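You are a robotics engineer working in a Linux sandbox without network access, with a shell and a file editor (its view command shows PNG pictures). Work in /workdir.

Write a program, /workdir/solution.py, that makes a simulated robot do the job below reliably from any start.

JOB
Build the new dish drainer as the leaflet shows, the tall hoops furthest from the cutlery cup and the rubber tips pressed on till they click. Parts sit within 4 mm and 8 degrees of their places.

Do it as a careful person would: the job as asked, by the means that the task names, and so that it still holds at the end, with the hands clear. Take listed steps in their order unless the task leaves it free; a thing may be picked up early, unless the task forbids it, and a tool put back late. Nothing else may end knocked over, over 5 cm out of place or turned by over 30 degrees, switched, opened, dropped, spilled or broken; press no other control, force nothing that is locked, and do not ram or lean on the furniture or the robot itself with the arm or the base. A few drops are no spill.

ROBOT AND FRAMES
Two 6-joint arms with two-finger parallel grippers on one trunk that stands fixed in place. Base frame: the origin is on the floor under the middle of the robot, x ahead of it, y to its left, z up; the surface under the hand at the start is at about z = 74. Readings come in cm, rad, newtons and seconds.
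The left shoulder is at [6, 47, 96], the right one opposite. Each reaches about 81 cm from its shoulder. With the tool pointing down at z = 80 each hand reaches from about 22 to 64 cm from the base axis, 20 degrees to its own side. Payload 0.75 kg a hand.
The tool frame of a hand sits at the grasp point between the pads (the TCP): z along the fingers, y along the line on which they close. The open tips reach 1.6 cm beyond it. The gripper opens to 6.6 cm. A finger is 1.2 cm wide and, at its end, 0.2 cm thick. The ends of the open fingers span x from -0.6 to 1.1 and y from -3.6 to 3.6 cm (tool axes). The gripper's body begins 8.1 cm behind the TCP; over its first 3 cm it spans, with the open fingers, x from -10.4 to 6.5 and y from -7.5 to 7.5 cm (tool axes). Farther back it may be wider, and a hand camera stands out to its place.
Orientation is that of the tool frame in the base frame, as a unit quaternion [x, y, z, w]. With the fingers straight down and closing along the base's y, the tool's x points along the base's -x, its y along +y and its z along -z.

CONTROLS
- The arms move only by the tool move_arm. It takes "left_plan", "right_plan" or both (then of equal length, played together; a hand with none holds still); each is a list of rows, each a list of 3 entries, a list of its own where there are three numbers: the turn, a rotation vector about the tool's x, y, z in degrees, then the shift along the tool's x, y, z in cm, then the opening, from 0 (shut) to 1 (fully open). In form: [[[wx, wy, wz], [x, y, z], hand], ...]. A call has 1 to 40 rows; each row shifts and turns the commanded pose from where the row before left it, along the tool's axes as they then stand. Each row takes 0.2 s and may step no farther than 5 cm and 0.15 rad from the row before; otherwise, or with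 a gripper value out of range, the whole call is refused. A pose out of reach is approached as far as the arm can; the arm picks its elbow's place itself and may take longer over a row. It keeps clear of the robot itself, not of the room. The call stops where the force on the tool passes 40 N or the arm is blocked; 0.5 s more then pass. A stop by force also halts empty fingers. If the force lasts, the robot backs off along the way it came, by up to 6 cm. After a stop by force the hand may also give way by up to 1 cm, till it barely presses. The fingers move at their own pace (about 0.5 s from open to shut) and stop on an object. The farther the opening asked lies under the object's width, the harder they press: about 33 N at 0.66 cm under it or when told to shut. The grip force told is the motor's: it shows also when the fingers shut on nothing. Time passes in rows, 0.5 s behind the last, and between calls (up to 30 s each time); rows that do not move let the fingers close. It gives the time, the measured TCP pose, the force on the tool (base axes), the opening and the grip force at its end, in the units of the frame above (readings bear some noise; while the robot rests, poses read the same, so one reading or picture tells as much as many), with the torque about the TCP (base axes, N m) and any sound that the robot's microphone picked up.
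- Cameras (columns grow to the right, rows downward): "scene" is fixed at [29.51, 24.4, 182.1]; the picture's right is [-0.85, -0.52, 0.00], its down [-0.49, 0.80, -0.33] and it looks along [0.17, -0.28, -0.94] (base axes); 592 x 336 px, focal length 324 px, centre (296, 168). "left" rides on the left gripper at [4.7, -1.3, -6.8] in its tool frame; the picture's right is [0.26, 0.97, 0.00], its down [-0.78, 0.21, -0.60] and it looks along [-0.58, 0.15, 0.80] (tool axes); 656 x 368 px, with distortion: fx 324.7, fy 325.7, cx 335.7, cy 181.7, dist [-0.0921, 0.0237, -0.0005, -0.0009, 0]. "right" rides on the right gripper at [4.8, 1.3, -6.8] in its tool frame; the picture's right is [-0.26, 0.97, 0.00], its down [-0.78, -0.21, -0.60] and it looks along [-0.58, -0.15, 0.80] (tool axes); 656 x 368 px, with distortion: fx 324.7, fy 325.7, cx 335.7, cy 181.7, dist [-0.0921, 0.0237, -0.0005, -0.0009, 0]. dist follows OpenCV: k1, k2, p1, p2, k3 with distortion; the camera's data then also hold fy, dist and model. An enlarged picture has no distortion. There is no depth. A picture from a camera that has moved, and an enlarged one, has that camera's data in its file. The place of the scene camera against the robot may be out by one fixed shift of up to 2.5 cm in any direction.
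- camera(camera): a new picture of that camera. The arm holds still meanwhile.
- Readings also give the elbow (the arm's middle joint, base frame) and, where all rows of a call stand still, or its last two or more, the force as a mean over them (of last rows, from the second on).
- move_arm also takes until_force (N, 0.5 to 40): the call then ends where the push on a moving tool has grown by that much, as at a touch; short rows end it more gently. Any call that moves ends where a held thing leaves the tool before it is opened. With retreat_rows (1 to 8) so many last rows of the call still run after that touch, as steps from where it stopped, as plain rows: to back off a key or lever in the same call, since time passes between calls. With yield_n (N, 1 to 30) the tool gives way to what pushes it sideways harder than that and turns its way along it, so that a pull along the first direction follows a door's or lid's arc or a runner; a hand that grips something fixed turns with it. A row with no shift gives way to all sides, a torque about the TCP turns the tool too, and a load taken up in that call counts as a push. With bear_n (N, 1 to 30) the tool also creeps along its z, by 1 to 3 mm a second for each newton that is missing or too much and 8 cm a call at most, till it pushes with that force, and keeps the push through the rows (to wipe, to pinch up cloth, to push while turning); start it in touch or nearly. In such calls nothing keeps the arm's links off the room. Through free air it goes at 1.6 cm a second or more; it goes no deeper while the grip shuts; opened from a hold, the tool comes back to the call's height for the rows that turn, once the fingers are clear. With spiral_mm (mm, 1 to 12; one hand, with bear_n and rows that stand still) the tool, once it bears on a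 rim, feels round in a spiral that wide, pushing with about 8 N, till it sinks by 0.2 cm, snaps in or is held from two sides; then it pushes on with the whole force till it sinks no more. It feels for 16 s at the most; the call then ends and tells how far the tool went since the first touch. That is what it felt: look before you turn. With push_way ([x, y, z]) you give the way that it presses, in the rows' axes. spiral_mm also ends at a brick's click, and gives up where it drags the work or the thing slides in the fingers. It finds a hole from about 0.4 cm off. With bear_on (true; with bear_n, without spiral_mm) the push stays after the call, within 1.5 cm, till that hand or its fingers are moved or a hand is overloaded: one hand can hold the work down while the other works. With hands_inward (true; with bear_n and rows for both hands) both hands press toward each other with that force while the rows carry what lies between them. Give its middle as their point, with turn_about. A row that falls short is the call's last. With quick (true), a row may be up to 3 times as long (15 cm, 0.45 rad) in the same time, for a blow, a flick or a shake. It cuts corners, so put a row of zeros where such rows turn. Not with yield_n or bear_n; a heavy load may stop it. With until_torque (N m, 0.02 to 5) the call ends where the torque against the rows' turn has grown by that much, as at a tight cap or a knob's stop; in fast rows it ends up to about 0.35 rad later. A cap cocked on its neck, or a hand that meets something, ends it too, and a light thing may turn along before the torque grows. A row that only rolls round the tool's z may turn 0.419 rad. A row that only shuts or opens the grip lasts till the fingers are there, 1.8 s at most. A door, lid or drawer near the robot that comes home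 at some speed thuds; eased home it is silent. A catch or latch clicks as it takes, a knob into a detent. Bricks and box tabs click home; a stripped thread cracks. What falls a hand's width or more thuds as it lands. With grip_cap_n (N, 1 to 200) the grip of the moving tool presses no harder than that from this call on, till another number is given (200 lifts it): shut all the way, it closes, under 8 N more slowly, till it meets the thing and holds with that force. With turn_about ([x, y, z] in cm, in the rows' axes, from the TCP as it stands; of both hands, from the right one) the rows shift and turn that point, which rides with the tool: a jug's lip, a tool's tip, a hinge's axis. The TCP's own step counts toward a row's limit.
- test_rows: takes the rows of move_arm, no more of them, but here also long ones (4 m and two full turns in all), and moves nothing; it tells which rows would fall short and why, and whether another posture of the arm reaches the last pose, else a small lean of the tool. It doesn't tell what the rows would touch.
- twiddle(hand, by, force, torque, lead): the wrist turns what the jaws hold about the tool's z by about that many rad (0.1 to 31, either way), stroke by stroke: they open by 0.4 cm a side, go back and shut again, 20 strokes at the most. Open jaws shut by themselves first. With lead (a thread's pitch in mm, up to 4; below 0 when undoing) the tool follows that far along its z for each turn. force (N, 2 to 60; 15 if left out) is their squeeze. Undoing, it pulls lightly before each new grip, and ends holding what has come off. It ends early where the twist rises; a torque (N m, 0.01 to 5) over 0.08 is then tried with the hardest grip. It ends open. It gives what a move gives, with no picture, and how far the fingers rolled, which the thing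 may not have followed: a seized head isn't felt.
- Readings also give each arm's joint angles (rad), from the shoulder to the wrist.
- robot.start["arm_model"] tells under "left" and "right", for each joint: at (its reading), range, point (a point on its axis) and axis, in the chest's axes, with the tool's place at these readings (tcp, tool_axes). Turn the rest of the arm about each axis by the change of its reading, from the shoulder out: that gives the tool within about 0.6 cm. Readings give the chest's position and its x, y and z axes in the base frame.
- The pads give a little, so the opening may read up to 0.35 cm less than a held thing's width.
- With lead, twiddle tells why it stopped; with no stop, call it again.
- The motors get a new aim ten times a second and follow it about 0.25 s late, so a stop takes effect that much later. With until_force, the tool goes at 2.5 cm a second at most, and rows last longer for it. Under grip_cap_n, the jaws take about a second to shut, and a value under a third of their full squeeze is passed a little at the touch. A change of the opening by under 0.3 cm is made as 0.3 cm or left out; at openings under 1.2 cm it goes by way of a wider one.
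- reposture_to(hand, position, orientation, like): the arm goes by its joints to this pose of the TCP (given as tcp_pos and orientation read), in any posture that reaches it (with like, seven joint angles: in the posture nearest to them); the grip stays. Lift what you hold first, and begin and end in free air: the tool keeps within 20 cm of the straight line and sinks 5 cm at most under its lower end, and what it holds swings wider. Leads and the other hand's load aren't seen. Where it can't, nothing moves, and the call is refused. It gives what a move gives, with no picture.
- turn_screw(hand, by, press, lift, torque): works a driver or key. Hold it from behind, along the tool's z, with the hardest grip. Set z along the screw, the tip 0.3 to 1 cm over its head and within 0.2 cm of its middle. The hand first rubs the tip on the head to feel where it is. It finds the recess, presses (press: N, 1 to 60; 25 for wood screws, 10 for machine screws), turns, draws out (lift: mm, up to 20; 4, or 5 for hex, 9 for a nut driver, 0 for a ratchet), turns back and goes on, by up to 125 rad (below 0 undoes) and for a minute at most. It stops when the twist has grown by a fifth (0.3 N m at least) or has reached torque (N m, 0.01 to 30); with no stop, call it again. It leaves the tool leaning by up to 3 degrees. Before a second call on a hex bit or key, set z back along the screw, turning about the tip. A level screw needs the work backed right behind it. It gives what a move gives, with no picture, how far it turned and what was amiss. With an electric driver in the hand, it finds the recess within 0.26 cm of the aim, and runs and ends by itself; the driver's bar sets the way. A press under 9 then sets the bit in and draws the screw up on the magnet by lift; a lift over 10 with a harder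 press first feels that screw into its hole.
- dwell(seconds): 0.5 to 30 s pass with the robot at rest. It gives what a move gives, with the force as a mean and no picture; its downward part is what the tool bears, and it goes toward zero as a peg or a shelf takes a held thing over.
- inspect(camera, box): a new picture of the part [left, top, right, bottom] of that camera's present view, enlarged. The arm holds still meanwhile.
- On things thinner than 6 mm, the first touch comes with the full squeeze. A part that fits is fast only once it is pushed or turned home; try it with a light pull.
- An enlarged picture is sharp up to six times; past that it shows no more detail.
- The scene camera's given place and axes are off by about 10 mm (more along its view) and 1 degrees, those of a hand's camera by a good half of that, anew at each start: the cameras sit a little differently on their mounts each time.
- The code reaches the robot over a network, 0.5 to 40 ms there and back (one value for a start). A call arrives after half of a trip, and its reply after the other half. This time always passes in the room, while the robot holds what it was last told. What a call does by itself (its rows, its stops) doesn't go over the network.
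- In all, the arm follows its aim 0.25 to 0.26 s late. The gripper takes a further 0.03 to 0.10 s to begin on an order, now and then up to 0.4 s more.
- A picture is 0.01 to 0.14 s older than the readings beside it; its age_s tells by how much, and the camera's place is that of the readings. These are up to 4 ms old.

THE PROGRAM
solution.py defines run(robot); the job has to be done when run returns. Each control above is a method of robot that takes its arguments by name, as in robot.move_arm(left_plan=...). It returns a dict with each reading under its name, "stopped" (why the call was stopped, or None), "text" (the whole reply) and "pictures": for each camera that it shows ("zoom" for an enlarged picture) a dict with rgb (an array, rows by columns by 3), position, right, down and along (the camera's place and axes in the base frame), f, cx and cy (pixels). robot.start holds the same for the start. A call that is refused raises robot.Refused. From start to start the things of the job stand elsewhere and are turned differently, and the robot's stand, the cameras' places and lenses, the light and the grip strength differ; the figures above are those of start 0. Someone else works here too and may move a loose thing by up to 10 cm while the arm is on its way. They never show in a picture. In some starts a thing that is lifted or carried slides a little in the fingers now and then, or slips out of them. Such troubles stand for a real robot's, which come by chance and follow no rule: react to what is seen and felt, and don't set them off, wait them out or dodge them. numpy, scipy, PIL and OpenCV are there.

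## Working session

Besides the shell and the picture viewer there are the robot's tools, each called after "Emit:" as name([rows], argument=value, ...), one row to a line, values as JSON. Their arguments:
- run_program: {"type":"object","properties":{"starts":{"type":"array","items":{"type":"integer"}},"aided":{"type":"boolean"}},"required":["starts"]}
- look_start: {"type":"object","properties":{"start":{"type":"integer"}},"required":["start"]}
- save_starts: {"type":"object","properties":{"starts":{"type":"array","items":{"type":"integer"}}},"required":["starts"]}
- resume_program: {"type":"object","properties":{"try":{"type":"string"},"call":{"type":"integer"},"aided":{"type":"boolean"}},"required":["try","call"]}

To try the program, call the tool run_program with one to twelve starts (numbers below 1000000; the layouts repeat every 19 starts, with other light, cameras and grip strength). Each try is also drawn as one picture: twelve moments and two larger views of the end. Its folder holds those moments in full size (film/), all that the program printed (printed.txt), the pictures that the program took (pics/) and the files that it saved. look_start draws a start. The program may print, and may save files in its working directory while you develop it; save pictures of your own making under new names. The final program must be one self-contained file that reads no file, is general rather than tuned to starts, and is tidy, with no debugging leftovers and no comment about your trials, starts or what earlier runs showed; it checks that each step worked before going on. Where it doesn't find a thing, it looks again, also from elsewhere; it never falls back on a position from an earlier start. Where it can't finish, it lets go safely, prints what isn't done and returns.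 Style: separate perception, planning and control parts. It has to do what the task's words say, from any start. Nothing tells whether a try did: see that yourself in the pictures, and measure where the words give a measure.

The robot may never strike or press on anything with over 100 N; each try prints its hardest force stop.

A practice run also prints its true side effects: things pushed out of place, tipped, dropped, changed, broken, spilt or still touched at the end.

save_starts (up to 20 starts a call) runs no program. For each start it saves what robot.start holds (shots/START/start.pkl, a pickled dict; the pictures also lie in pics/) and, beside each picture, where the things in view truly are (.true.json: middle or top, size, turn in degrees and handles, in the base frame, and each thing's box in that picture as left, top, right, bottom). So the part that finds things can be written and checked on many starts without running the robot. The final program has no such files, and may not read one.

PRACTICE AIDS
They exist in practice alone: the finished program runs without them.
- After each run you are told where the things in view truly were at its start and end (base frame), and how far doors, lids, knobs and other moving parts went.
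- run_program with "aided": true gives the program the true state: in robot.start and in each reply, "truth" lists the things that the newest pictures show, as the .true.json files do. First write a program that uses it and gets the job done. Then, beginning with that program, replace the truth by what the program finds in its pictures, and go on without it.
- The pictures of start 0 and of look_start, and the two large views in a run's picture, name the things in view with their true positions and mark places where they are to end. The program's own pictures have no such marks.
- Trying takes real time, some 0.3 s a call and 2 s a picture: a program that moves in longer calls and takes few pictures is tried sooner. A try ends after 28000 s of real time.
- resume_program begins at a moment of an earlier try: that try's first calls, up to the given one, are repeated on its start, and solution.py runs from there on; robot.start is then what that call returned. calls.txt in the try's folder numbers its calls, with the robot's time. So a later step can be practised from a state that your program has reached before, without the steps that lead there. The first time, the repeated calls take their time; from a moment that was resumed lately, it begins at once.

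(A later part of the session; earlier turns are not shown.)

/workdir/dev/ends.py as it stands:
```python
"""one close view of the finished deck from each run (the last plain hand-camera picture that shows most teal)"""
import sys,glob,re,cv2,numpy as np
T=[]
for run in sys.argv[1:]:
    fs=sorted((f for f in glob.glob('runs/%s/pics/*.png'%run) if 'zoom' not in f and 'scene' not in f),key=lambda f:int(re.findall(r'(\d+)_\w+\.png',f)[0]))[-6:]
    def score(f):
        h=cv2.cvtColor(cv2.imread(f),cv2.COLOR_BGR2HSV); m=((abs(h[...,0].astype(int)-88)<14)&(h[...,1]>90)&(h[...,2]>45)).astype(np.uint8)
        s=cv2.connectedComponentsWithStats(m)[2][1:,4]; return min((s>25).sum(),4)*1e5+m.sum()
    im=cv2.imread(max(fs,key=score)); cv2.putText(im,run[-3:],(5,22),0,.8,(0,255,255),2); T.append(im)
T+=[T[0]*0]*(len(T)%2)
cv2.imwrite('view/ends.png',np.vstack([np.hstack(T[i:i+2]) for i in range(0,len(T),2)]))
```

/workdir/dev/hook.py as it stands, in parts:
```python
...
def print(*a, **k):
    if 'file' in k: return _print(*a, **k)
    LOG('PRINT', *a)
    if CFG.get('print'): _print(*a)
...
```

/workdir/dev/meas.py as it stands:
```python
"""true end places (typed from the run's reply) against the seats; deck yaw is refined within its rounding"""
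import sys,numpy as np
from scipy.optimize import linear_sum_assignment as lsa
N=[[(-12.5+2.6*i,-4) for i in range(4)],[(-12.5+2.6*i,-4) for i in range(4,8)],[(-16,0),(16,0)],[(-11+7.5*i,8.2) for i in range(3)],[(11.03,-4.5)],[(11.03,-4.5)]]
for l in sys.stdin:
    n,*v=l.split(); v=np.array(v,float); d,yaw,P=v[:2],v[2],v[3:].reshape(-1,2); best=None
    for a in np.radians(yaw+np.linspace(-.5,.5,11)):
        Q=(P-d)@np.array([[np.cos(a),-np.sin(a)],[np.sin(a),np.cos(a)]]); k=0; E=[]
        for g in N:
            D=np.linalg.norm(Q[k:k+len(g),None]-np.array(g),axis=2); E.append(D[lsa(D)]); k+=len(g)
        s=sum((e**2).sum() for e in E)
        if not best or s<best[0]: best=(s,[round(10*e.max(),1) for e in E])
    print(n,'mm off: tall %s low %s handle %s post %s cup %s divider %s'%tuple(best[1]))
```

Emit:
run_program(starts=[222,223,225,267,262,254,237,234])

```text
start 222: the program ran to its end; ended at 2279 s after 1156 calls; force stops 0; side effects: none; picture: runs/070_start222/film.png
truly, at the start (base frame, cm): drainer deck middle [48.4, 1.8, 75.5], turned -89.0 degrees; tall plate hoop middle [52.3, 44.6, 79.3], turned -89.0 degrees; tall plate hoop middle [37.1, 35.6, 79.3], turned -89.0 degrees; tall plate hoop middle [52.5, 36.0, 79.3], turned -89.0 degrees; tall plate hoop middle [36.9, 44.2, 79.3], turned -89.0 degrees; low saucer hoop middle [52.4, 40.3, 77.6], turned -89.0 degrees; low saucer hoop middle [37.2, 31.3, 77.6], turned -89.0 degrees; low saucer hoop middle [52.6, 31.7, 77.6], turned -89.0 degrees; low saucer hoop middle [37.0, 39.9, 77.6], turned -89.0 degrees; beech drainer handle middle [52.7, 27.4, 77.4], turned -89.0 degrees; beech drainer handle middle [37.3, 27.0, 77.4], turned -89.0 degrees; beech glass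 post middle [57.0, -23.8, 80.4], turned -94.0 degrees; beech glass post middle [56.6, -29.2, 80.4], turned -94.0 degrees; beech glass post middle [56.3, -34.7, 80.4], turned -94.0 degrees; black cutlery cup middle [44.6, -25.0, 78.4], turned -94.0 degrees; teal cutlery divider middle [49.3, -37.3, 79.3], turned -94.0 degrees
truly, at the end (base frame, cm): drainer deck middle [48.4, 1.8, 75.5], turned -89.0 degrees; tall plate hoop middle [44.3, 9.1, 80.3], turned -89.0 degrees; tall plate hoop middle [44.2, 11.4, 80.3], turned 91.0 degrees; tall plate hoop middle [44.3, 6.2, 80.3], turned 91.0 degrees; tall plate hoop middle [44.1, 14.0, 80.3], turned -89.0 degrees; low saucer hoop middle [44.5, -1.4, 78.6], turned 91.0 degrees; low saucer hoop middle [44.4, 1.3, 78.6], turned 91.0 degrees; low saucer hoop middle [44.5, -4.0, 78.6], turned -89.0 degrees; low saucer hoop middle [44.3, 3.9, 78.6], turned 91.0 degrees; beech drainer handle middle [48.8, -14.2, 78.4], turned 91.0 degrees; beech drainer handle middle [48.1, 17.9, 78.4], turned 91.0 degrees; beech glass post middle [56.7, -2.0, 81.4], turned -92.0 degrees; beech glass post middle [56.4, 13.0, 81.4], turned -107.0 degrees; beech glass post middle [56.5, 5.5, 81.4], turned -151.0 degrees; black cutlery cup middle [44.2, -9.2, 79.4], turned 91.0 degrees; teal cutlery divider middle [44.2, -9.2, 80.7], turned -89.0 degrees
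Looking again, as the right arm was stopped: stopped in row 5 (right hand): the held thing left the tool; the commanded pose is now the measured one.
The drainer is built.

start 223: the program ran to its end; ended at 2780 s after 1311 calls; force stops 0; side effects: none; picture: runs/070_start223/film.png
truly, at the start (base frame, cm): drainer deck middle [53.6, -3.8, 75.5], turned -83.0 degrees; tall plate hoop middle [59.8, 38.1, 79.3], turned -89.0 degrees; tall plate hoop middle [44.6, 29.2, 79.3], turned -89.0 degrees; tall plate hoop middle [60.0, 29.5, 79.3], turned -89.0 degrees; tall plate hoop middle [44.4, 37.7, 79.3], turned -89.0 degrees; low saucer hoop middle [59.9, 33.8, 77.6], turned -89.0 degrees; low saucer hoop middle [44.7, 24.9, 77.6], turned -89.0 degrees; low saucer hoop middle [60.1, 25.2, 77.6], turned -89.0 degrees; low saucer hoop middle [44.5, 33.4, 77.6], turned -89.0 degrees; beech drainer handle middle [60.2, 20.9, 77.4], turned -89.0 degrees; beech drainer handle middle [44.8, 20.6, 77.4], turned -89.0 degrees; beech glass post middle [62.1, -28.8, 80.4], turned -90.0 degrees; beech glass post middle [62.1, -34.3, 80.4], turned -90.0 degrees; beech glass post middle [62.1, -39.8, 80.4], turned -90.0 degrees; black cutlery cup middle [49.8, -30.8, 78.4], turned -90.0 degrees; teal cutlery divider middle [55.3, -42.8, 79.3], turned -90.0 degrees
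truly, at the end (base frame, cm): drainer deck middle [53.6, -3.8, 75.5], turned -83.0 degrees; tall plate hoop middle [48.7, 2.6, 80.3], turned -83.0 degrees; tall plate hoop middle [48.3, 5.5, 80.3], turned 97.0 degrees; tall plate hoop middle [49.0, 0.3, 80.3], turned -83.0 degrees; tall plate hoop middle [48.0, 7.8, 80.3], turned 97.0 degrees; low saucer hoop middle [50.0, -7.4, 78.6], turned 97.0 degrees; low saucer hoop middle [49.7, -4.9, 78.6], turned 97.0 degrees; low saucer hoop middle [50.3, -10.0, 78.6], turned 97.0 degrees; low saucer hoop middle [49.3, -2.3, 78.6], turned 97.0 degrees; beech drainer handle middle [55.6, -19.8, 78.4], turned 97.0 degrees; beech drainer handle middle [51.6, 12.0, 78.4], turned -83.0 degrees; beech glass post middle [61.3, 0.7, 81.4], turned -7.0 degrees; beech glass post middle [62.2, -6.8, 81.4], turned -7.0 degrees; beech glass post middle [60.4, 8.1, 81.4], turned -44.0 degrees; black cutlery cup middle [50.6, -15.3, 79.4], turned -83.0 degrees; teal cutlery divider middle [50.5, -15.4, 80.7], turned 97.0 degrees
The drainer is built.

start 225: the program ran to its end; ended at 2612 s after 1241 calls; force stops 0; side effects: none; picture: runs/070_start225/film.png
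truly, at the start (base frame, cm): drainer deck middle [52.2, -9.1, 75.5], turned -96.0 degrees; tall plate hoop middle [58.4, 32.3, 79.3], turned -89.0 degrees; tall plate hoop middle [43.1, 23.5, 79.3], turned -89.0 degrees; tall plate hoop middle [58.5, 23.7, 79.3], turned -89.0 degrees; tall plate hoop middle [43.0, 32.1, 79.3], turned -89.0 degrees; low saucer hoop middle [58.5, 28.0, 77.6], turned -89.0 degrees; low saucer hoop middle [43.2, 19.2, 77.6], turned -89.0 degrees; low saucer hoop middle [58.6, 19.4, 77.6], turned -89.0 degrees; low saucer hoop middle [43.1, 27.8, 77.6], turned -89.0 degrees; beech drainer handle middle [58.6, 15.1, 77.4], turned -89.0 degrees; beech drainer handle middle [43.2, 14.9, 77.4], turned -89.0 degrees; beech glass post middle [64.1, -34.8, 80.4], turned -92.0 degrees; beech glass post middle [63.9, -40.3, 80.4], turned -92.0 degrees; beech glass post middle [63.8, -45.8, 80.4], turned -92.0 degrees; black cutlery cup middle [51.7, -36.5, 78.4], turned -92.0 degrees; teal cutlery divider middle [56.9, -48.6, 79.3], turned -92.0 degrees
truly, at the end (base frame, cm): drainer deck middle [52.2, -9.1, 75.5], turned -96.0 degrees; tall plate hoop middle [49.0, -1.7, 80.3], turned -96.0 degrees; tall plate hoop middle [49.3, 1.1, 80.3], turned -96.0 degrees; tall plate hoop middle [48.7, -3.8, 80.3], turned -96.0 degrees; tall plate hoop middle [49.6, 3.7, 80.3], turned 84.0 degrees; low saucer hoop middle [47.9, -11.8, 78.6], turned 84.0 degrees; low saucer hoop middle [48.2, -9.2, 78.6], turned -96.0 degrees; low saucer hoop middle [47.6, -14.2, 78.6], turned 84.0 degrees; low saucer hoop middle [48.4, -6.6, 78.6], turned 84.0 degrees; beech drainer handle middle [50.5, -25.1, 78.4], turned 84.0 degrees; beech drainer handle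 middle [54.0, 6.8, 78.4], turned -96.0 degrees; beech glass post middle [59.9, -14.0, 81.4], turned -99.0 degrees; beech glass post middle [61.6, 0.9, 81.4], turned -1.0 degrees; beech glass post middle [60.7, -6.5, 81.4], turned -110.0 degrees; black cutlery cup middle [46.5, -19.6, 79.4], turned 84.0 degrees; teal cutlery divider middle [46.5, -19.6, 80.7], turned 83.0 degrees
Looking again, as the low hoop has slid in the fingers.
Looking again, as the cup is not where it was.
The drainer is built.

start 267: the program ran to its end; ended at 2810 s after 1341 calls; force stops 0; side effects: none; picture: runs/070_start267/film.png
truly, at the start (base frame, cm): drainer deck middle [56.7, 0.9, 75.5], turned -87.0 degrees; tall plate hoop middle [62.3, 42.8, 79.3], turned -95.0 degrees; tall plate hoop middle [46.2, 35.6, 79.3], turned -95.0 degrees; tall plate hoop middle [61.6, 34.3, 79.3], turned -95.0 degrees; tall plate hoop middle [47.0, 44.2, 79.3], turned -95.0 degrees; low saucer hoop middle [61.9, 38.6, 77.6], turned -95.0 degrees; low saucer hoop middle [45.8, 31.4, 77.6], turned -95.0 degrees; low saucer hoop middle [61.2, 30.0, 77.6], turned -95.0 degrees; low saucer hoop middle [46.6, 39.9, 77.6], turned -95.0 degrees; beech drainer handle middle [60.8, 25.7, 77.4], turned -95.0 degrees; beech drainer handle middle [45.5, 27.1, 77.4], turned -95.0 degrees; beech glass post middle [64.6, -24.5, 80.4], turned -90.0 degrees; beech glass post middle [64.6, -30.0, 80.4], turned -90.0 degrees; beech glass post middle [64.6, -35.5, 80.4], turned -90.0 degrees; black cutlery cup middle [52.3, -26.4, 78.4], turned -90.0 degrees; teal cutlery divider middle [57.7, -38.5, 79.3], turned -90.0 degrees
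truly, at the end (base frame, cm): drainer deck middle [54.3, -0.4, 75.5], turned -91.0 degrees; tall plate hoop middle [50.4, 4.1, 80.3], turned -91.0 degrees; tall plate hoop middle [50.6, 12.2, 80.3], turned 89.0 degrees; tall plate hoop middle [50.5, 7.2, 80.3], turned -91.0 degrees; tall plate hoop middle [50.6, 9.6, 80.3], turned -91.0 degrees; low saucer hoop middle [50.2, -6.0, 78.6], turned 89.0 degrees; low saucer hoop middle [50.4, 1.8, 78.6], turned 89.0 degrees; low saucer hoop middle [50.2, -3.5, 78.6], turned -91.0 degrees; low saucer hoop middle [50.3, -0.8, 78.6], turned 89.0 degrees; beech drainer handle middle [53.9, -16.4, 78.4], turned 89.0 degrees; beech drainer handle middle [54.7, 15.6, 78.4], turned 89.0 degrees; beech glass post middle [62.4, -4.6, 81.4], turned -38.0 degrees; beech glass post middle [62.8, 10.4, 81.4], turned -67.0 degrees; beech glass post middle [62.6, 2.9, 81.4], turned -47.0 degrees; black cutlery cup middle [49.5, -11.3, 79.4], turned -92.0 degrees; teal cutlery divider middle [49.5, -11.3, 80.7], turned -92.0 degrees
Looking again, as the fingers did not close on the tip.
Looking again, as the tip is not where it was.
The drainer is built.

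start 262: the program ran to its end; ended at 2821 s after 1463 calls; force stops 0; side effects: none; picture: runs/070_start262/film.png
truly, at the start (base frame, cm): drainer deck middle [56.6, 1.2, 75.5], turned -91.0 degrees; tall plate hoop middle [61.2, 42.0, 79.3], turned -88.0 degrees; tall plate hoop middle [46.2, 32.8, 79.3], turned -88.0 degrees; tall plate hoop middle [61.6, 33.4, 79.3], turned -88.0 degrees; tall plate hoop middle [45.8, 41.4, 79.3], turned -88.0 degrees; low saucer hoop middle [61.4, 37.7, 77.6], turned -88.0 degrees; low saucer hoop middle [46.3, 28.5, 77.6], turned -88.0 degrees; low saucer hoop middle [61.7, 29.1, 77.6], turned -88.0 degrees; low saucer hoop middle [46.0, 37.1, 77.6], turned -88.0 degrees; beech drainer handle middle [61.9, 24.8, 77.4], turned -88.0 degrees; beech drainer handle middle [46.5, 24.2, 77.4], turned -88.0 degrees; beech glass post middle [69.0, -25.2, 80.4], turned -96.0 degrees; beech glass post middle [68.5, -30.7, 80.4], turned -96.0 degrees; beech glass post middle [67.9, -36.1, 80.4], turned -96.0 degrees; black cutlery cup middle [56.6, -25.9, 78.4], turned -96.0 degrees; teal cutlery divider middle [60.8, -38.4, 79.3], turned -96.0 degrees
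truly, at the end (base frame, cm): drainer deck middle [54.1, 0.1, 75.5], turned -95.0 degrees; tall plate hoop middle [50.8, 7.7, 80.3], turned -95.0 degrees; tall plate hoop middle [51.1, 10.3, 80.3], turned -95.0 degrees; tall plate hoop middle [50.6, 5.2, 80.3], turned -95.0 degrees; tall plate hoop middle [51.3, 12.7, 80.3], turned -95.0 degrees; low saucer hoop middle [49.9, -2.6, 78.6], turned -95.0 degrees; low saucer hoop middle [50.1, 0.0, 78.6], turned -95.0 degrees; low saucer hoop middle [49.6, -5.2, 78.6], turned -95.0 degrees; low saucer hoop middle [50.4, 2.6, 78.6], turned 85.0 degrees; beech drainer handle middle [52.7, -15.8, 78.4], turned 85.0 degrees; beech drainer handle middle [55.6, 16.0, 78.4], turned -95.0 degrees; beech glass post middle [62.6, 2.8, 81.4], turned -17.0 degrees; beech glass post middle [61.9, -4.6, 81.4], turned -37.0 degrees; beech glass post middle [63.3, 10.3, 81.4], turned -35.0 degrees; black cutlery cup middle [48.6, -10.4, 79.4], turned -96.0 degrees; teal cutlery divider middle [48.7, -10.4, 80.7], turned -96.0 degrees
Looking again, as the tall hoop has slid in the fingers.
The tall hoop does not sit right.
Looking again, as the low hoop did not go in.
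Looking again, as the low hoop did not go in.
Looking again, as the low hoop did not go in.
Looking again, as the tip has slid in the fingers.
The drainer is built.

start 254: the program ran to its end; ended at 2467 s after 1243 calls; force stops 0; side effects: none; picture: runs/070_start254/film.png
truly, at the start (base frame, cm): drainer deck middle [52.5, 5.1, 75.5], turned -91.0 degrees; tall plate hoop middle [55.8, 50.2, 79.3], turned -88.0 degrees; tall plate hoop middle [40.8, 41.0, 79.3], turned -88.0 degrees; tall plate hoop middle [56.2, 41.6, 79.3], turned -88.0 degrees; tall plate hoop middle [40.5, 49.6, 79.3], turned -88.0 degrees; low saucer hoop middle [56.0, 45.9, 77.6], turned -88.0 degrees; low saucer hoop middle [41.0, 36.7, 77.6], turned -88.0 degrees; low saucer hoop middle [56.4, 37.3, 77.6], turned -88.0 degrees; low saucer hoop middle [40.6, 45.3, 77.6], turned -88.0 degrees; beech drainer handle middle [56.5, 33.0, 77.4], turned -88.0 degrees; beech drainer handle middle [41.1, 32.4, 77.4], turned -88.0 degrees; beech glass post middle [62.7, -19.0, 80.4], turned -92.0 degrees; beech glass post middle [62.5, -24.5, 80.4], turned -92.0 degrees; beech glass post middle [62.4, -29.9, 80.4], turned -92.0 degrees; black cutlery cup middle [50.3, -20.6, 78.4], turned -92.0 degrees; teal cutlery divider middle [55.5, -32.8, 79.3], turned -92.0 degrees
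truly, at the end (base frame, cm): drainer deck middle [49.4, 4.1, 75.5], turned -97.0 degrees; tall plate hoop middle [46.3, 11.8, 80.3], turned -97.0 degrees; tall plate hoop middle [46.6, 14.3, 80.3], turned -97.0 degrees; tall plate hoop middle [46.0, 8.9, 80.3], turned -97.0 degrees; tall plate hoop middle [46.9, 16.7, 80.3], turned 83.0 degrees; low saucer hoop middle [45.1, 1.3, 78.6], turned 83.0 degrees; low saucer hoop middle [45.4, 4.0, 78.6], turned 83.0 degrees; low saucer hoop middle [44.8, -1.1, 78.6], turned -97.0 degrees; low saucer hoop middle [45.7, 6.6, 78.6], turned -97.0 degrees; beech drainer handle middle [47.6, -11.8, 78.4], turned 83.0 degrees; beech drainer handle middle [51.3, 19.9, 78.4], turned -97.0 degrees; beech glass post middle [58.9, 14.0, 81.4], turned 23.0 degrees; beech glass post middle [57.1, -0.8, 81.4], turned -21.0 degrees; beech glass post middle [58.0, 6.6, 81.4], turned -20.0 degrees; black cutlery cup middle [43.7, -6.4, 79.4], turned -97.0 degrees; teal cutlery divider middle [43.7, -6.4, 80.7], turned 83.0 degrees
The drainer is built.

start 237: the program ran to its end; ended at 3060 s after 1397 calls; force stops 0; side effects: none; picture: runs/070_start237/film.png
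truly, at the start (base frame, cm): drainer deck middle [53.5, -14.5, 75.5], turned -87.0 degrees; tall plate hoop middle [59.5, 28.4, 79.3], turned -91.0 degrees; tall plate hoop middle [43.9, 20.2, 79.3], turned -91.0 degrees; tall plate hoop middle [59.3, 19.8, 79.3], turned -91.0 degrees; tall plate hoop middle [44.1, 28.8, 79.3], turned -91.0 degrees; low saucer hoop middle [59.4, 24.1, 77.6], turned -91.0 degrees; low saucer hoop middle [43.8, 15.9, 77.6], turned -91.0 degrees; low saucer hoop middle [59.2, 15.5, 77.6], turned -91.0 degrees; low saucer hoop middle [44.0, 24.5, 77.6], turned -91.0 degrees; beech drainer handle middle [59.1, 11.2, 77.4], turned -91.0 degrees; beech drainer handle middle [43.7, 11.6, 77.4], turned -91.0 degrees; beech glass post middle [62.1, -38.8, 80.4], turned -90.0 degrees; beech glass post middle [62.1, -44.3, 80.4], turned -90.0 degrees; beech glass post middle [62.1, -49.8, 80.4], turned -90.0 degrees; black cutlery cup middle [49.8, -40.8, 78.4], turned -90.0 degrees; teal cutlery divider middle [55.3, -52.8, 79.3], turned -90.0 degrees
truly, at the end (base frame, cm): drainer deck middle [53.5, -14.5, 75.5], turned -87.0 degrees; tall plate hoop middle [49.2, -9.8, 80.3], turned 93.0 degrees; tall plate hoop middle [48.8, -2.3, 80.3], turned 93.0 degrees; tall plate hoop middle [49.0, -7.2, 80.3], turned 93.0 degrees; tall plate hoop middle [48.9, -5.1, 80.3], turned -87.0 degrees; low saucer hoop middle [49.8, -20.3, 78.6], turned 93.0 degrees; low saucer hoop middle [49.4, -12.5, 78.6], turned 93.0 degrees; low saucer hoop middle [49.6, -17.9, 78.6], turned 93.0 degrees; low saucer hoop middle [49.5, -15.1, 78.6], turned 93.0 degrees; beech drainer handle middle [54.4, -30.5, 78.4], turned 94.0 degrees; beech drainer handle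 middle [52.5, 1.3, 78.4], turned -87.0 degrees; beech glass post middle [61.5, -10.6, 81.4], turned -71.0 degrees; beech glass post middle [61.1, -3.1, 81.4], turned 35.0 degrees; beech glass post middle [61.9, -18.1, 81.4], turned -68.0 degrees; black cutlery cup middle [49.7, -25.8, 79.4], turned -87.0 degrees; teal cutlery divider middle [49.7, -25.7, 80.7], turned 93.0 degrees
Looking again, as the cup is not where it was.
Looking again, as the right arm was stopped: stopped in row 5 (right hand): the held thing left the tool; the commanded pose is now the measured one.
The drainer is built.

start 234: the program ran to its end; ended at 2495 s after 1286 calls; force stops 0; side effects: none; picture: runs/070_start234/film.png
truly, at the start (base frame, cm): drainer deck middle [53.8, 0.2, 75.5], turned -87.0 degrees; tall plate hoop middle [56.3, 43.1, 79.3], turned -84.0 degrees; tall plate hoop middle [41.9, 32.9, 79.3], turned -84.0 degrees; tall plate hoop middle [57.2, 34.6, 79.3], turned -84.0 degrees; tall plate hoop middle [40.9, 41.5, 79.3], turned -84.0 degrees; low saucer hoop middle [56.7, 38.8, 77.6], turned -84.0 degrees; low saucer hoop middle [42.3, 28.6, 77.6], turned -84.0 degrees; low saucer hoop middle [57.6, 30.3, 77.6], turned -84.0 degrees; low saucer hoop middle [41.4, 37.2, 77.6], turned -84.0 degrees; beech drainer handle middle [58.1, 26.0, 77.4], turned -84.0 degrees; beech drainer handle middle [42.8, 24.4, 77.4], turned -84.0 degrees; beech glass post middle [62.1, -23.8, 80.4], turned -90.0 degrees; beech glass post middle [62.1, -29.3, 80.4], turned -90.0 degrees; beech glass post middle [62.1, -34.8, 80.4], turned -90.0 degrees; black cutlery cup middle [49.8, -25.8, 78.4], turned -90.0 degrees; teal cutlery divider middle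 [55.3, -37.8, 79.3], turned -90.0 degrees
truly, at the end (base frame, cm): drainer deck middle [52.1, -0.8, 75.5], turned -89.0 degrees; tall plate hoop middle [48.0, 6.2, 80.3], turned -89.0 degrees; tall plate hoop middle [48.0, 8.8, 80.3], turned 91.0 degrees; tall plate hoop middle [48.1, 3.9, 80.3], turned -89.0 degrees; tall plate hoop middle [48.0, 11.4, 80.3], turned 91.0 degrees; low saucer hoop middle [48.1, -3.9, 78.6], turned -89.0 degrees; low saucer hoop middle [48.1, -1.3, 78.6], turned 91.0 degrees; low saucer hoop middle [48.1, -6.4, 78.6], turned 91.0 degrees; low saucer hoop middle [48.1, 1.1, 78.6], turned -89.0 degrees; beech drainer handle middle [52.3, -16.8, 78.4], turned 91.0 degrees; beech drainer handle middle [51.9, 15.1, 78.4], turned 91.0 degrees; beech glass post middle [60.3, 2.8, 81.4], turned -43.0 degrees; beech glass post middle [60.2, 10.3, 81.4], turned -61.0 degrees; beech glass post middle [60.3, -4.7, 81.4], turned -153.0 degrees; black cutlery cup middle [47.7, -11.9, 79.4], turned 91.0 degrees; teal cutlery divider middle [47.8, -11.9, 80.7], turned -89.0 degrees
The drainer is built.
```

```bash
cd /workdir; python3 dev/meas.py <<'EOF'
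222 48.4 1.8 -89 44.3 9.1 44.2 11.4 44.3 6.2 44.1 14.0 44.5 -1.4 44.4 1.3 44.5 -4.0 44.3 3.9 48.8 -14.2 48.1 17.9 56.7 -2.0 56.4 13.0 56.5 5.5 44.2 -9.2 44.2 -9.2
223 53.6 -3.8 -83 48.7 2.6 48.3 5.5 49.0 0.3 48.0 7.8 50.0 -7.4 49.7 -4.9 50.3 -10.0 49.3 -2.3 55.6 -19.8 51.6 12.0 61.3 0.7 62.2 -6.8 60.4 8.1 50.6 -15.3 50.5 -15.4
225 52.2 -9.1 -96 49.0 -1.7 49.3 1.1 48.7 -3.8 49.6 3.7 47.9 -11.8 48.2 -9.2 47.6 -14.2 48.4 -6.6 50.5 -25.1 54.0 6.8 59.9 -14.0 61.6 0.9 60.7 -6.5 46.5 -19.6 46.5 -19.6
267 54.3 -0.4 -91 50.4 4.1 50.6 12.2 50.5 7.2 50.6 9.6 50.2 -6.0 50.4 1.8 50.2 -3.5 50.3 -0.8 53.9 -16.4 54.7 15.6 62.4 -4.6 62.8 10.4 62.6 2.9 49.5 -11.3 49.5 -11.3
262 54.1 0.1 -95 50.8 7.7 51.1 10.3 50.6 5.2 51.3 12.7 49.9 -2.6 50.1 0.0 49.6 -5.2 50.4 2.6 52.7 -15.8 55.6 16.0 62.6 2.8 61.9 -4.6 63.3 10.3 48.6 -10.4 48.7 -10.4
254 49.4 4.1 -97 46.3 11.8 46.6 14.3 46.0 8.9 46.9 16.7 45.1 1.3 45.4 4.0 44.8 -1.1 45.7 6.6 47.6 -11.8 51.3 19.9 58.9 14.0 57.1 -0.8 58.0 6.6 43.7 -6.4 43.7 -6.4
237 53.5 -14.5 -87 49.2 -9.8 48.8 -2.3 49.0 -7.2 48.9 -5.1 49.8 -20.3 49.4 -12.5 49.6 -17.9 49.5 -15.1 54.4 -30.5 52.5 1.3 61.5 -10.6 61.1 -3.1 61.9 -18.1 49.7 -25.8 49.7 -25.7
234 52.1 -0.8 -89 48.0 6.2 48.0 8.8 48.1 3.9 48.0 11.4 48.1 -3.9 48.1 -1.3 48.1 -6.4 48.1 1.1 52.3 -16.8 51.9 15.1 60.3 2.8 60.2 10.3 60.3 -4.7 47.7 -11.9 47.8 -11.9
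EOF
python3 dev/ends.py 070_start{222,223,225,267,262,254,237,234}; for s in 222 237; do grep -n dwell runs/070_start$s/calls.txt; done; md5sum solution.py runs/069_start211/solution.py runs/070_start237/solution.py
```

```text
222 mm off: tall 2.1 low 1.1 handle 1.2 post 0.5 cup 1.4 divider 1.4
223 mm off: tall 3.2 low 0.9 handle 1.5 post 1.1 cup 0.5 divider 1.0
225 mm off: tall 3.0 low 1.3 handle 1.1 post 0.5 cup 0.3 divider 0.3
267 mm off: tall 3.0 low 1.0 handle 0.1 post 0.3 cup 0.4 divider 0.4
262 mm off: tall 2.2 low 1.0 handle 0.8 post 0.4 cup 0.7 divider 1.2
254 mm off: tall 3.3 low 1.8 handle 1.1 post 1.2 cup 0.7 divider 0.7
237 mm off: tall 2.7 low 1.3 handle 2.1 post 0.6 cup 0.9 divider 1.0
234 mm off: tall 2.6 low 1.6 handle 1.0 post 0.5 cup 0.4 divider 0.7
994:994 1955.4 s dwell
1231:1231 2696.1 s dwell
af2869a4cb220bd0a2f17464bb20a891  solution.py
af2869a4cb220bd0a2f17464bb20a891  runs/069_start211/solution.py
af2869a4cb220bd0a2f17464bb20a891  runs/070_start237/solution.py
```

View /workdir/view/ends.png

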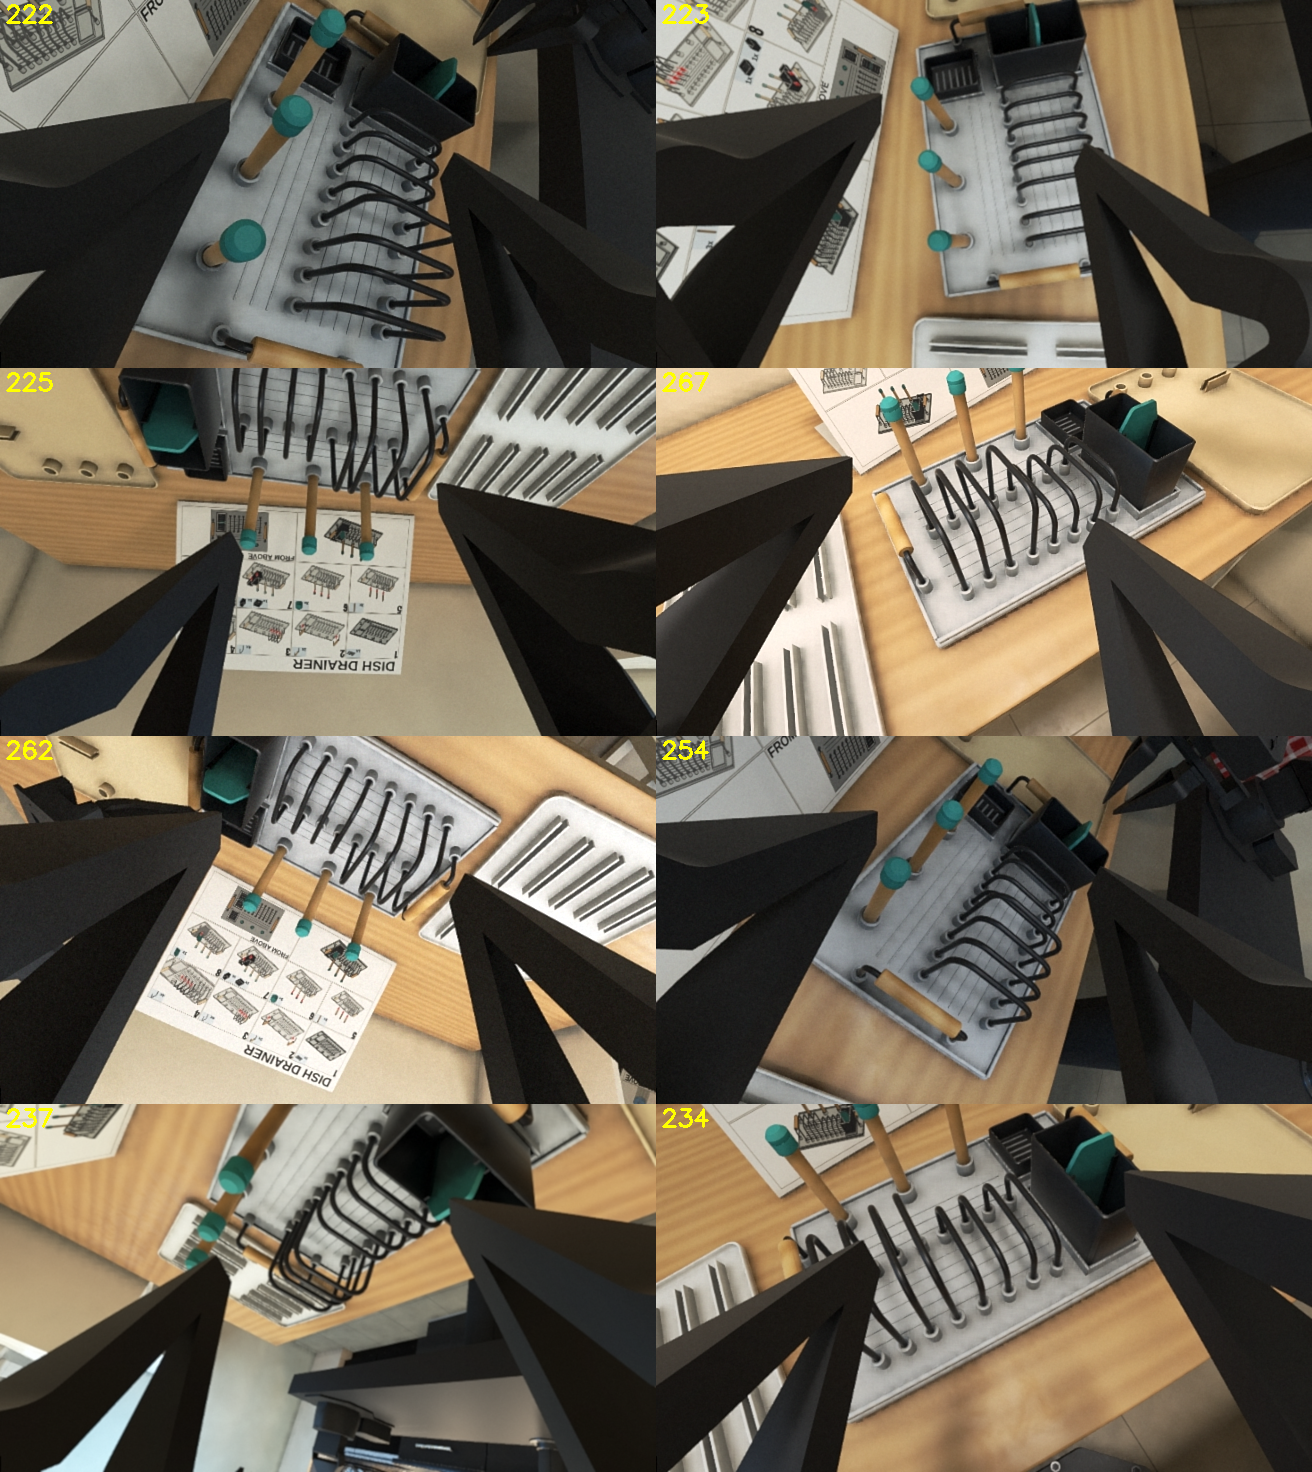

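```bash
cd /workdir && python3 - <<'EOF'
import glob,re,cv2,numpy as np
def pics(run,lo,hi):
    fs=[(int(re.findall(r'(\d+)_\w+\.png',f)[0]),f) for f in glob.glob('runs/%s/pics/*.png'%run)]
    return [f for n,f in sorted(fs) if lo<=n<=hi]
def tile(f,t):
    im=cv2.resize(cv2.imread(f),(656,368)); cv2.putText(im,t,(5,22),0,.7,(0,255,255),2); return im
T=[tile(sorted(glob.glob('runs/070_start%d/film/*.png'%s))[-1],'%d end'%s) for s in (237,234)]
for s,c in ((222,994),(237,1231)):
    fs=[f for f in pics('070_start%d'%s,c,c+24) if 'zoom' not in f]
    T+=[tile(f,'%d %s'%(s,f.split('/')[-1][:-4])) for f in (fs[0],fs[2],fs[4],fs[-1])]
cv2.imwrite('view/ends2.png',np.vstack([np.hstack(T[i:i+2]) for i in range(0,len(T),2)]))
EOF
```

```text
Traceback (most recent call last):
  File "<stdin>", line 10, in <module>
IndexError: list index out of range
```

View /workdir/view/ends2.png

```text
The path /workdir/view/ends2.png does not exist. Please provide a valid path.
```

```bash
cd /workdir && python3 - <<'EOF'
import glob,re,cv2,numpy as np
def pics(run,lo,hi):
    fs=[(int(re.findall(r'(\d+)_\w+\.png',f)[0]),f) for f in glob.glob('runs/%s/pics/*.png'%run)]
    return [f for n,f in sorted(fs) if lo<=n<=hi]
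def tile(f,t):
    im=cv2.resize(cv2.imread(f),(656,368)); cv2.putText(im,t,(5,22),0,.7,(0,255,255),2); return im
T=[tile(sorted(glob.glob('runs/070_start%d/film/*.png'%s))[-1],'%d end'%s) for s in (237,234)]
for s,c in ((222,994),(237,1231)):
    before=[f for f in pics('070_start%d'%s,c-40,c) if 'zoom' not in f][-1:]
    after=[f for f in pics('070_start%d'%s,c,c+60) if 'zoom' not in f][:3]
    print(s,before,after)
    T+=[tile(f,'%d %s'%(s,f.split('/')[-1][:-4])) for f in before+after]
T+=[T[0]*0]*(len(T)%2)
cv2.imwrite('view/ends2.png',np.vstack([np.hstack(T[i:i+2]) for i in range(0,len(T),2)]))
EOF
```

```text
222 [] ['runs/070_start222/pics/1005_right.png', 'runs/070_start222/pics/1050_right.png']
237 ['runs/070_start237/pics/1197_right.png'] ['runs/070_start237/pics/1262_right.png', 'runs/070_start237/pics/1279_right.png', 'runs/070_start237/pics/1281_right.png']
```

View /workdir/view/ends2.png

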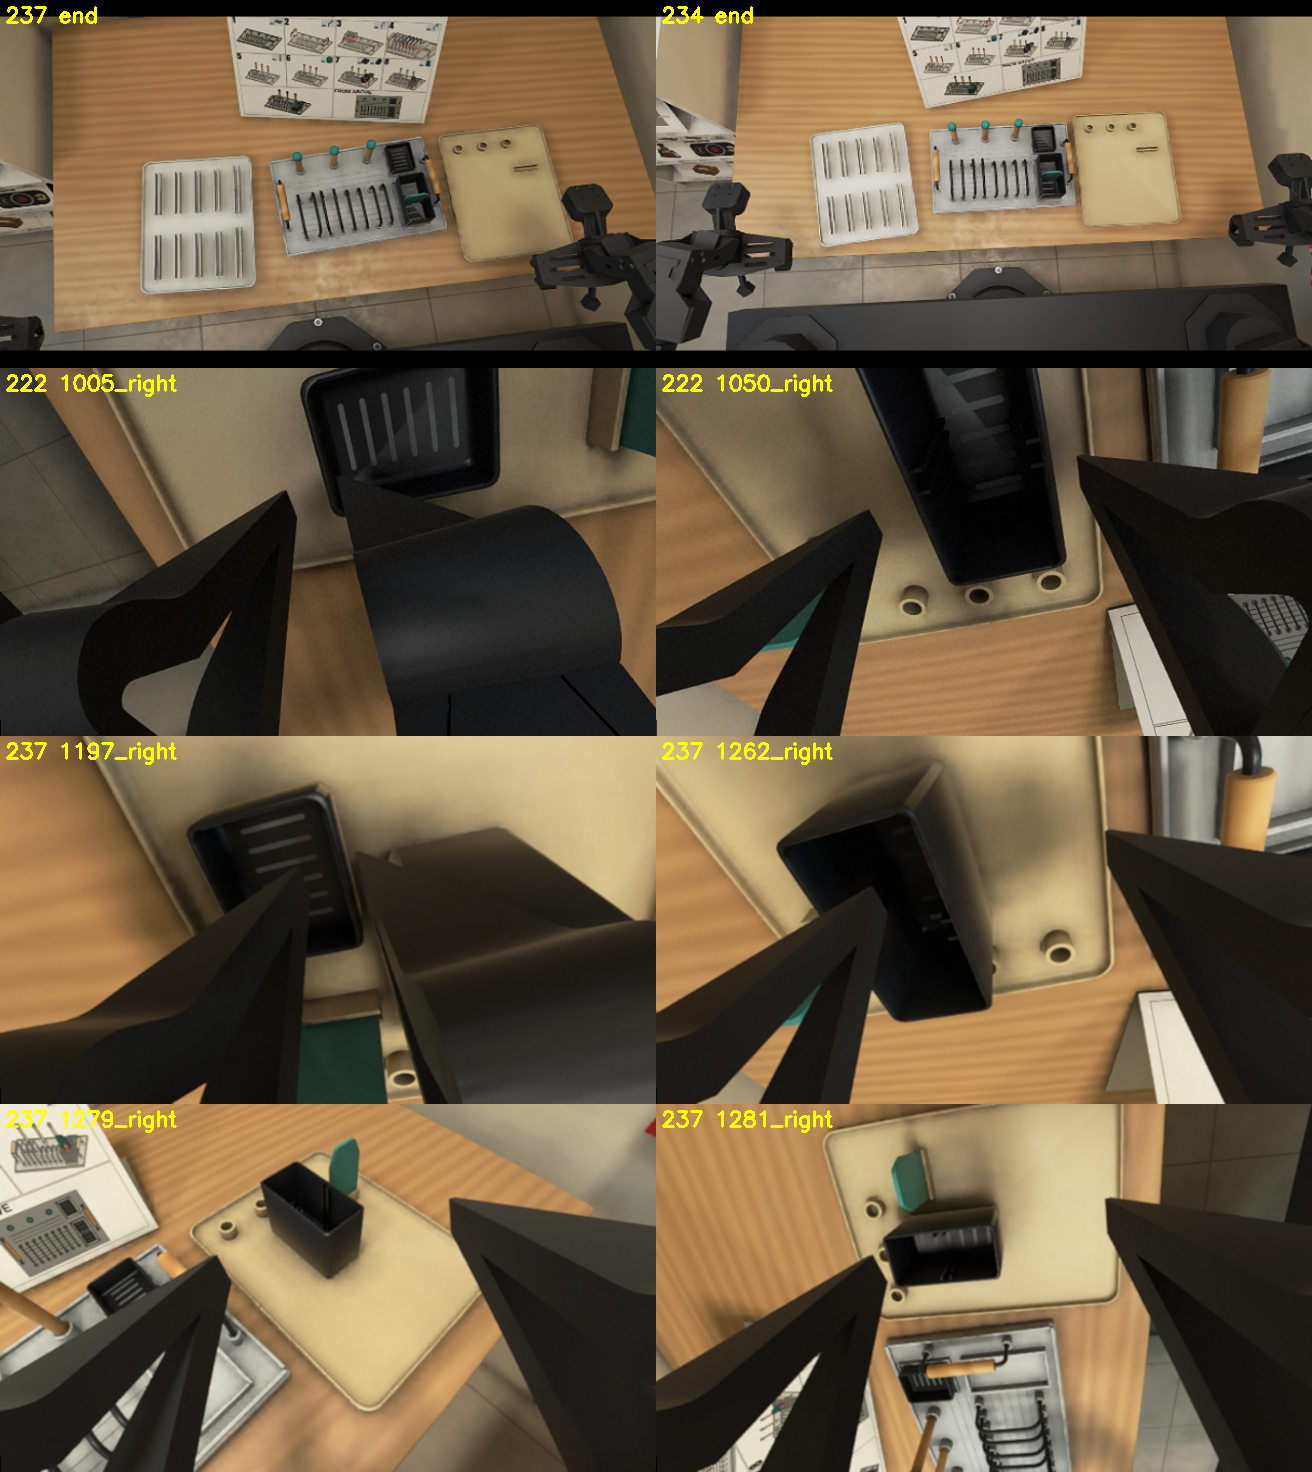

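```bash
cd /workdir && python3 - <<'EOF'
import glob,re,cv2,numpy as np
T=[]
for s in (222,237):
    run='runs/070_start%d'%s
    fs=[f for n,f in sorted((int(re.findall(r'(\d+)_\w+\.png',f)[0]),f) for f in glob.glob(run+'/pics/*.png')) if n>0]
    calls=[l.split() for l in open(run+'/calls.txt') if l[0].isdigit()]
    shots=[k for k,c in enumerate(calls) if c[-1] in ('camera','inspect')]
    d=next(k for k,c in enumerate(calls) if c[-1]=='dwell'); n=sum(k<d for k in shots)
    print(s,len(fs),len(shots),n,fs[n-1],fs[n])
    for f in (fs[n-1],fs[n],fs[n+1],fs[n+2]):
        im=cv2.resize(cv2.imread(f),(492,276)); cv2.putText(im,'%d %s'%(s,f.split('/')[-1][:-4]),(5,22),0,.7,(0,255,255),2); T.append(im)
cv2.imwrite('view/ends2.png',np.vstack([np.hstack(T[i:i+2]) for i in range(0,len(T),2)]))
EOF
```

```text
222 255 255 210 runs/070_start222/pics/1050_right.png runs/070_start222/pics/1061_zoom.png
237 283 283 242 runs/070_start237/pics/1292_right.png runs/070_start237/pics/1307_zoom.png
```

View /workdir/view/ends2.png

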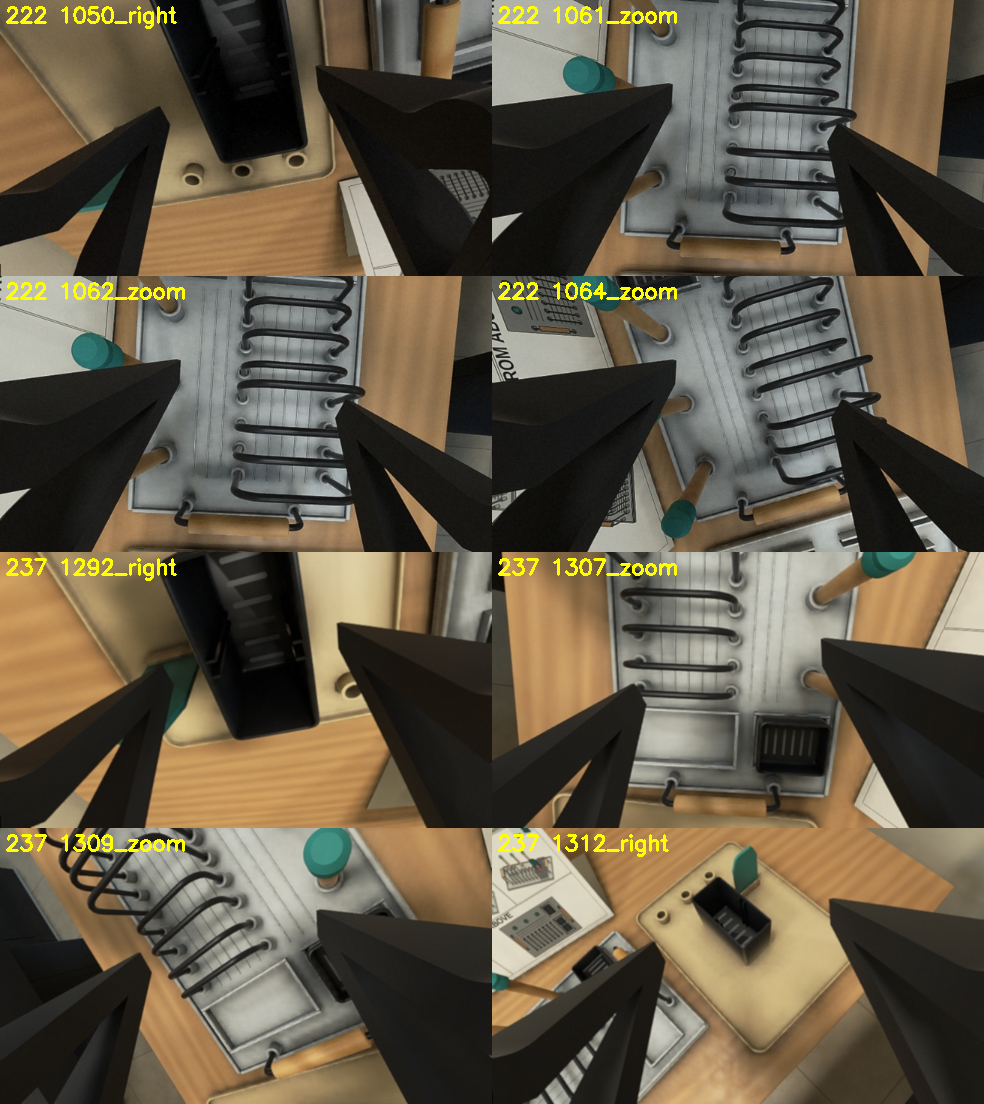

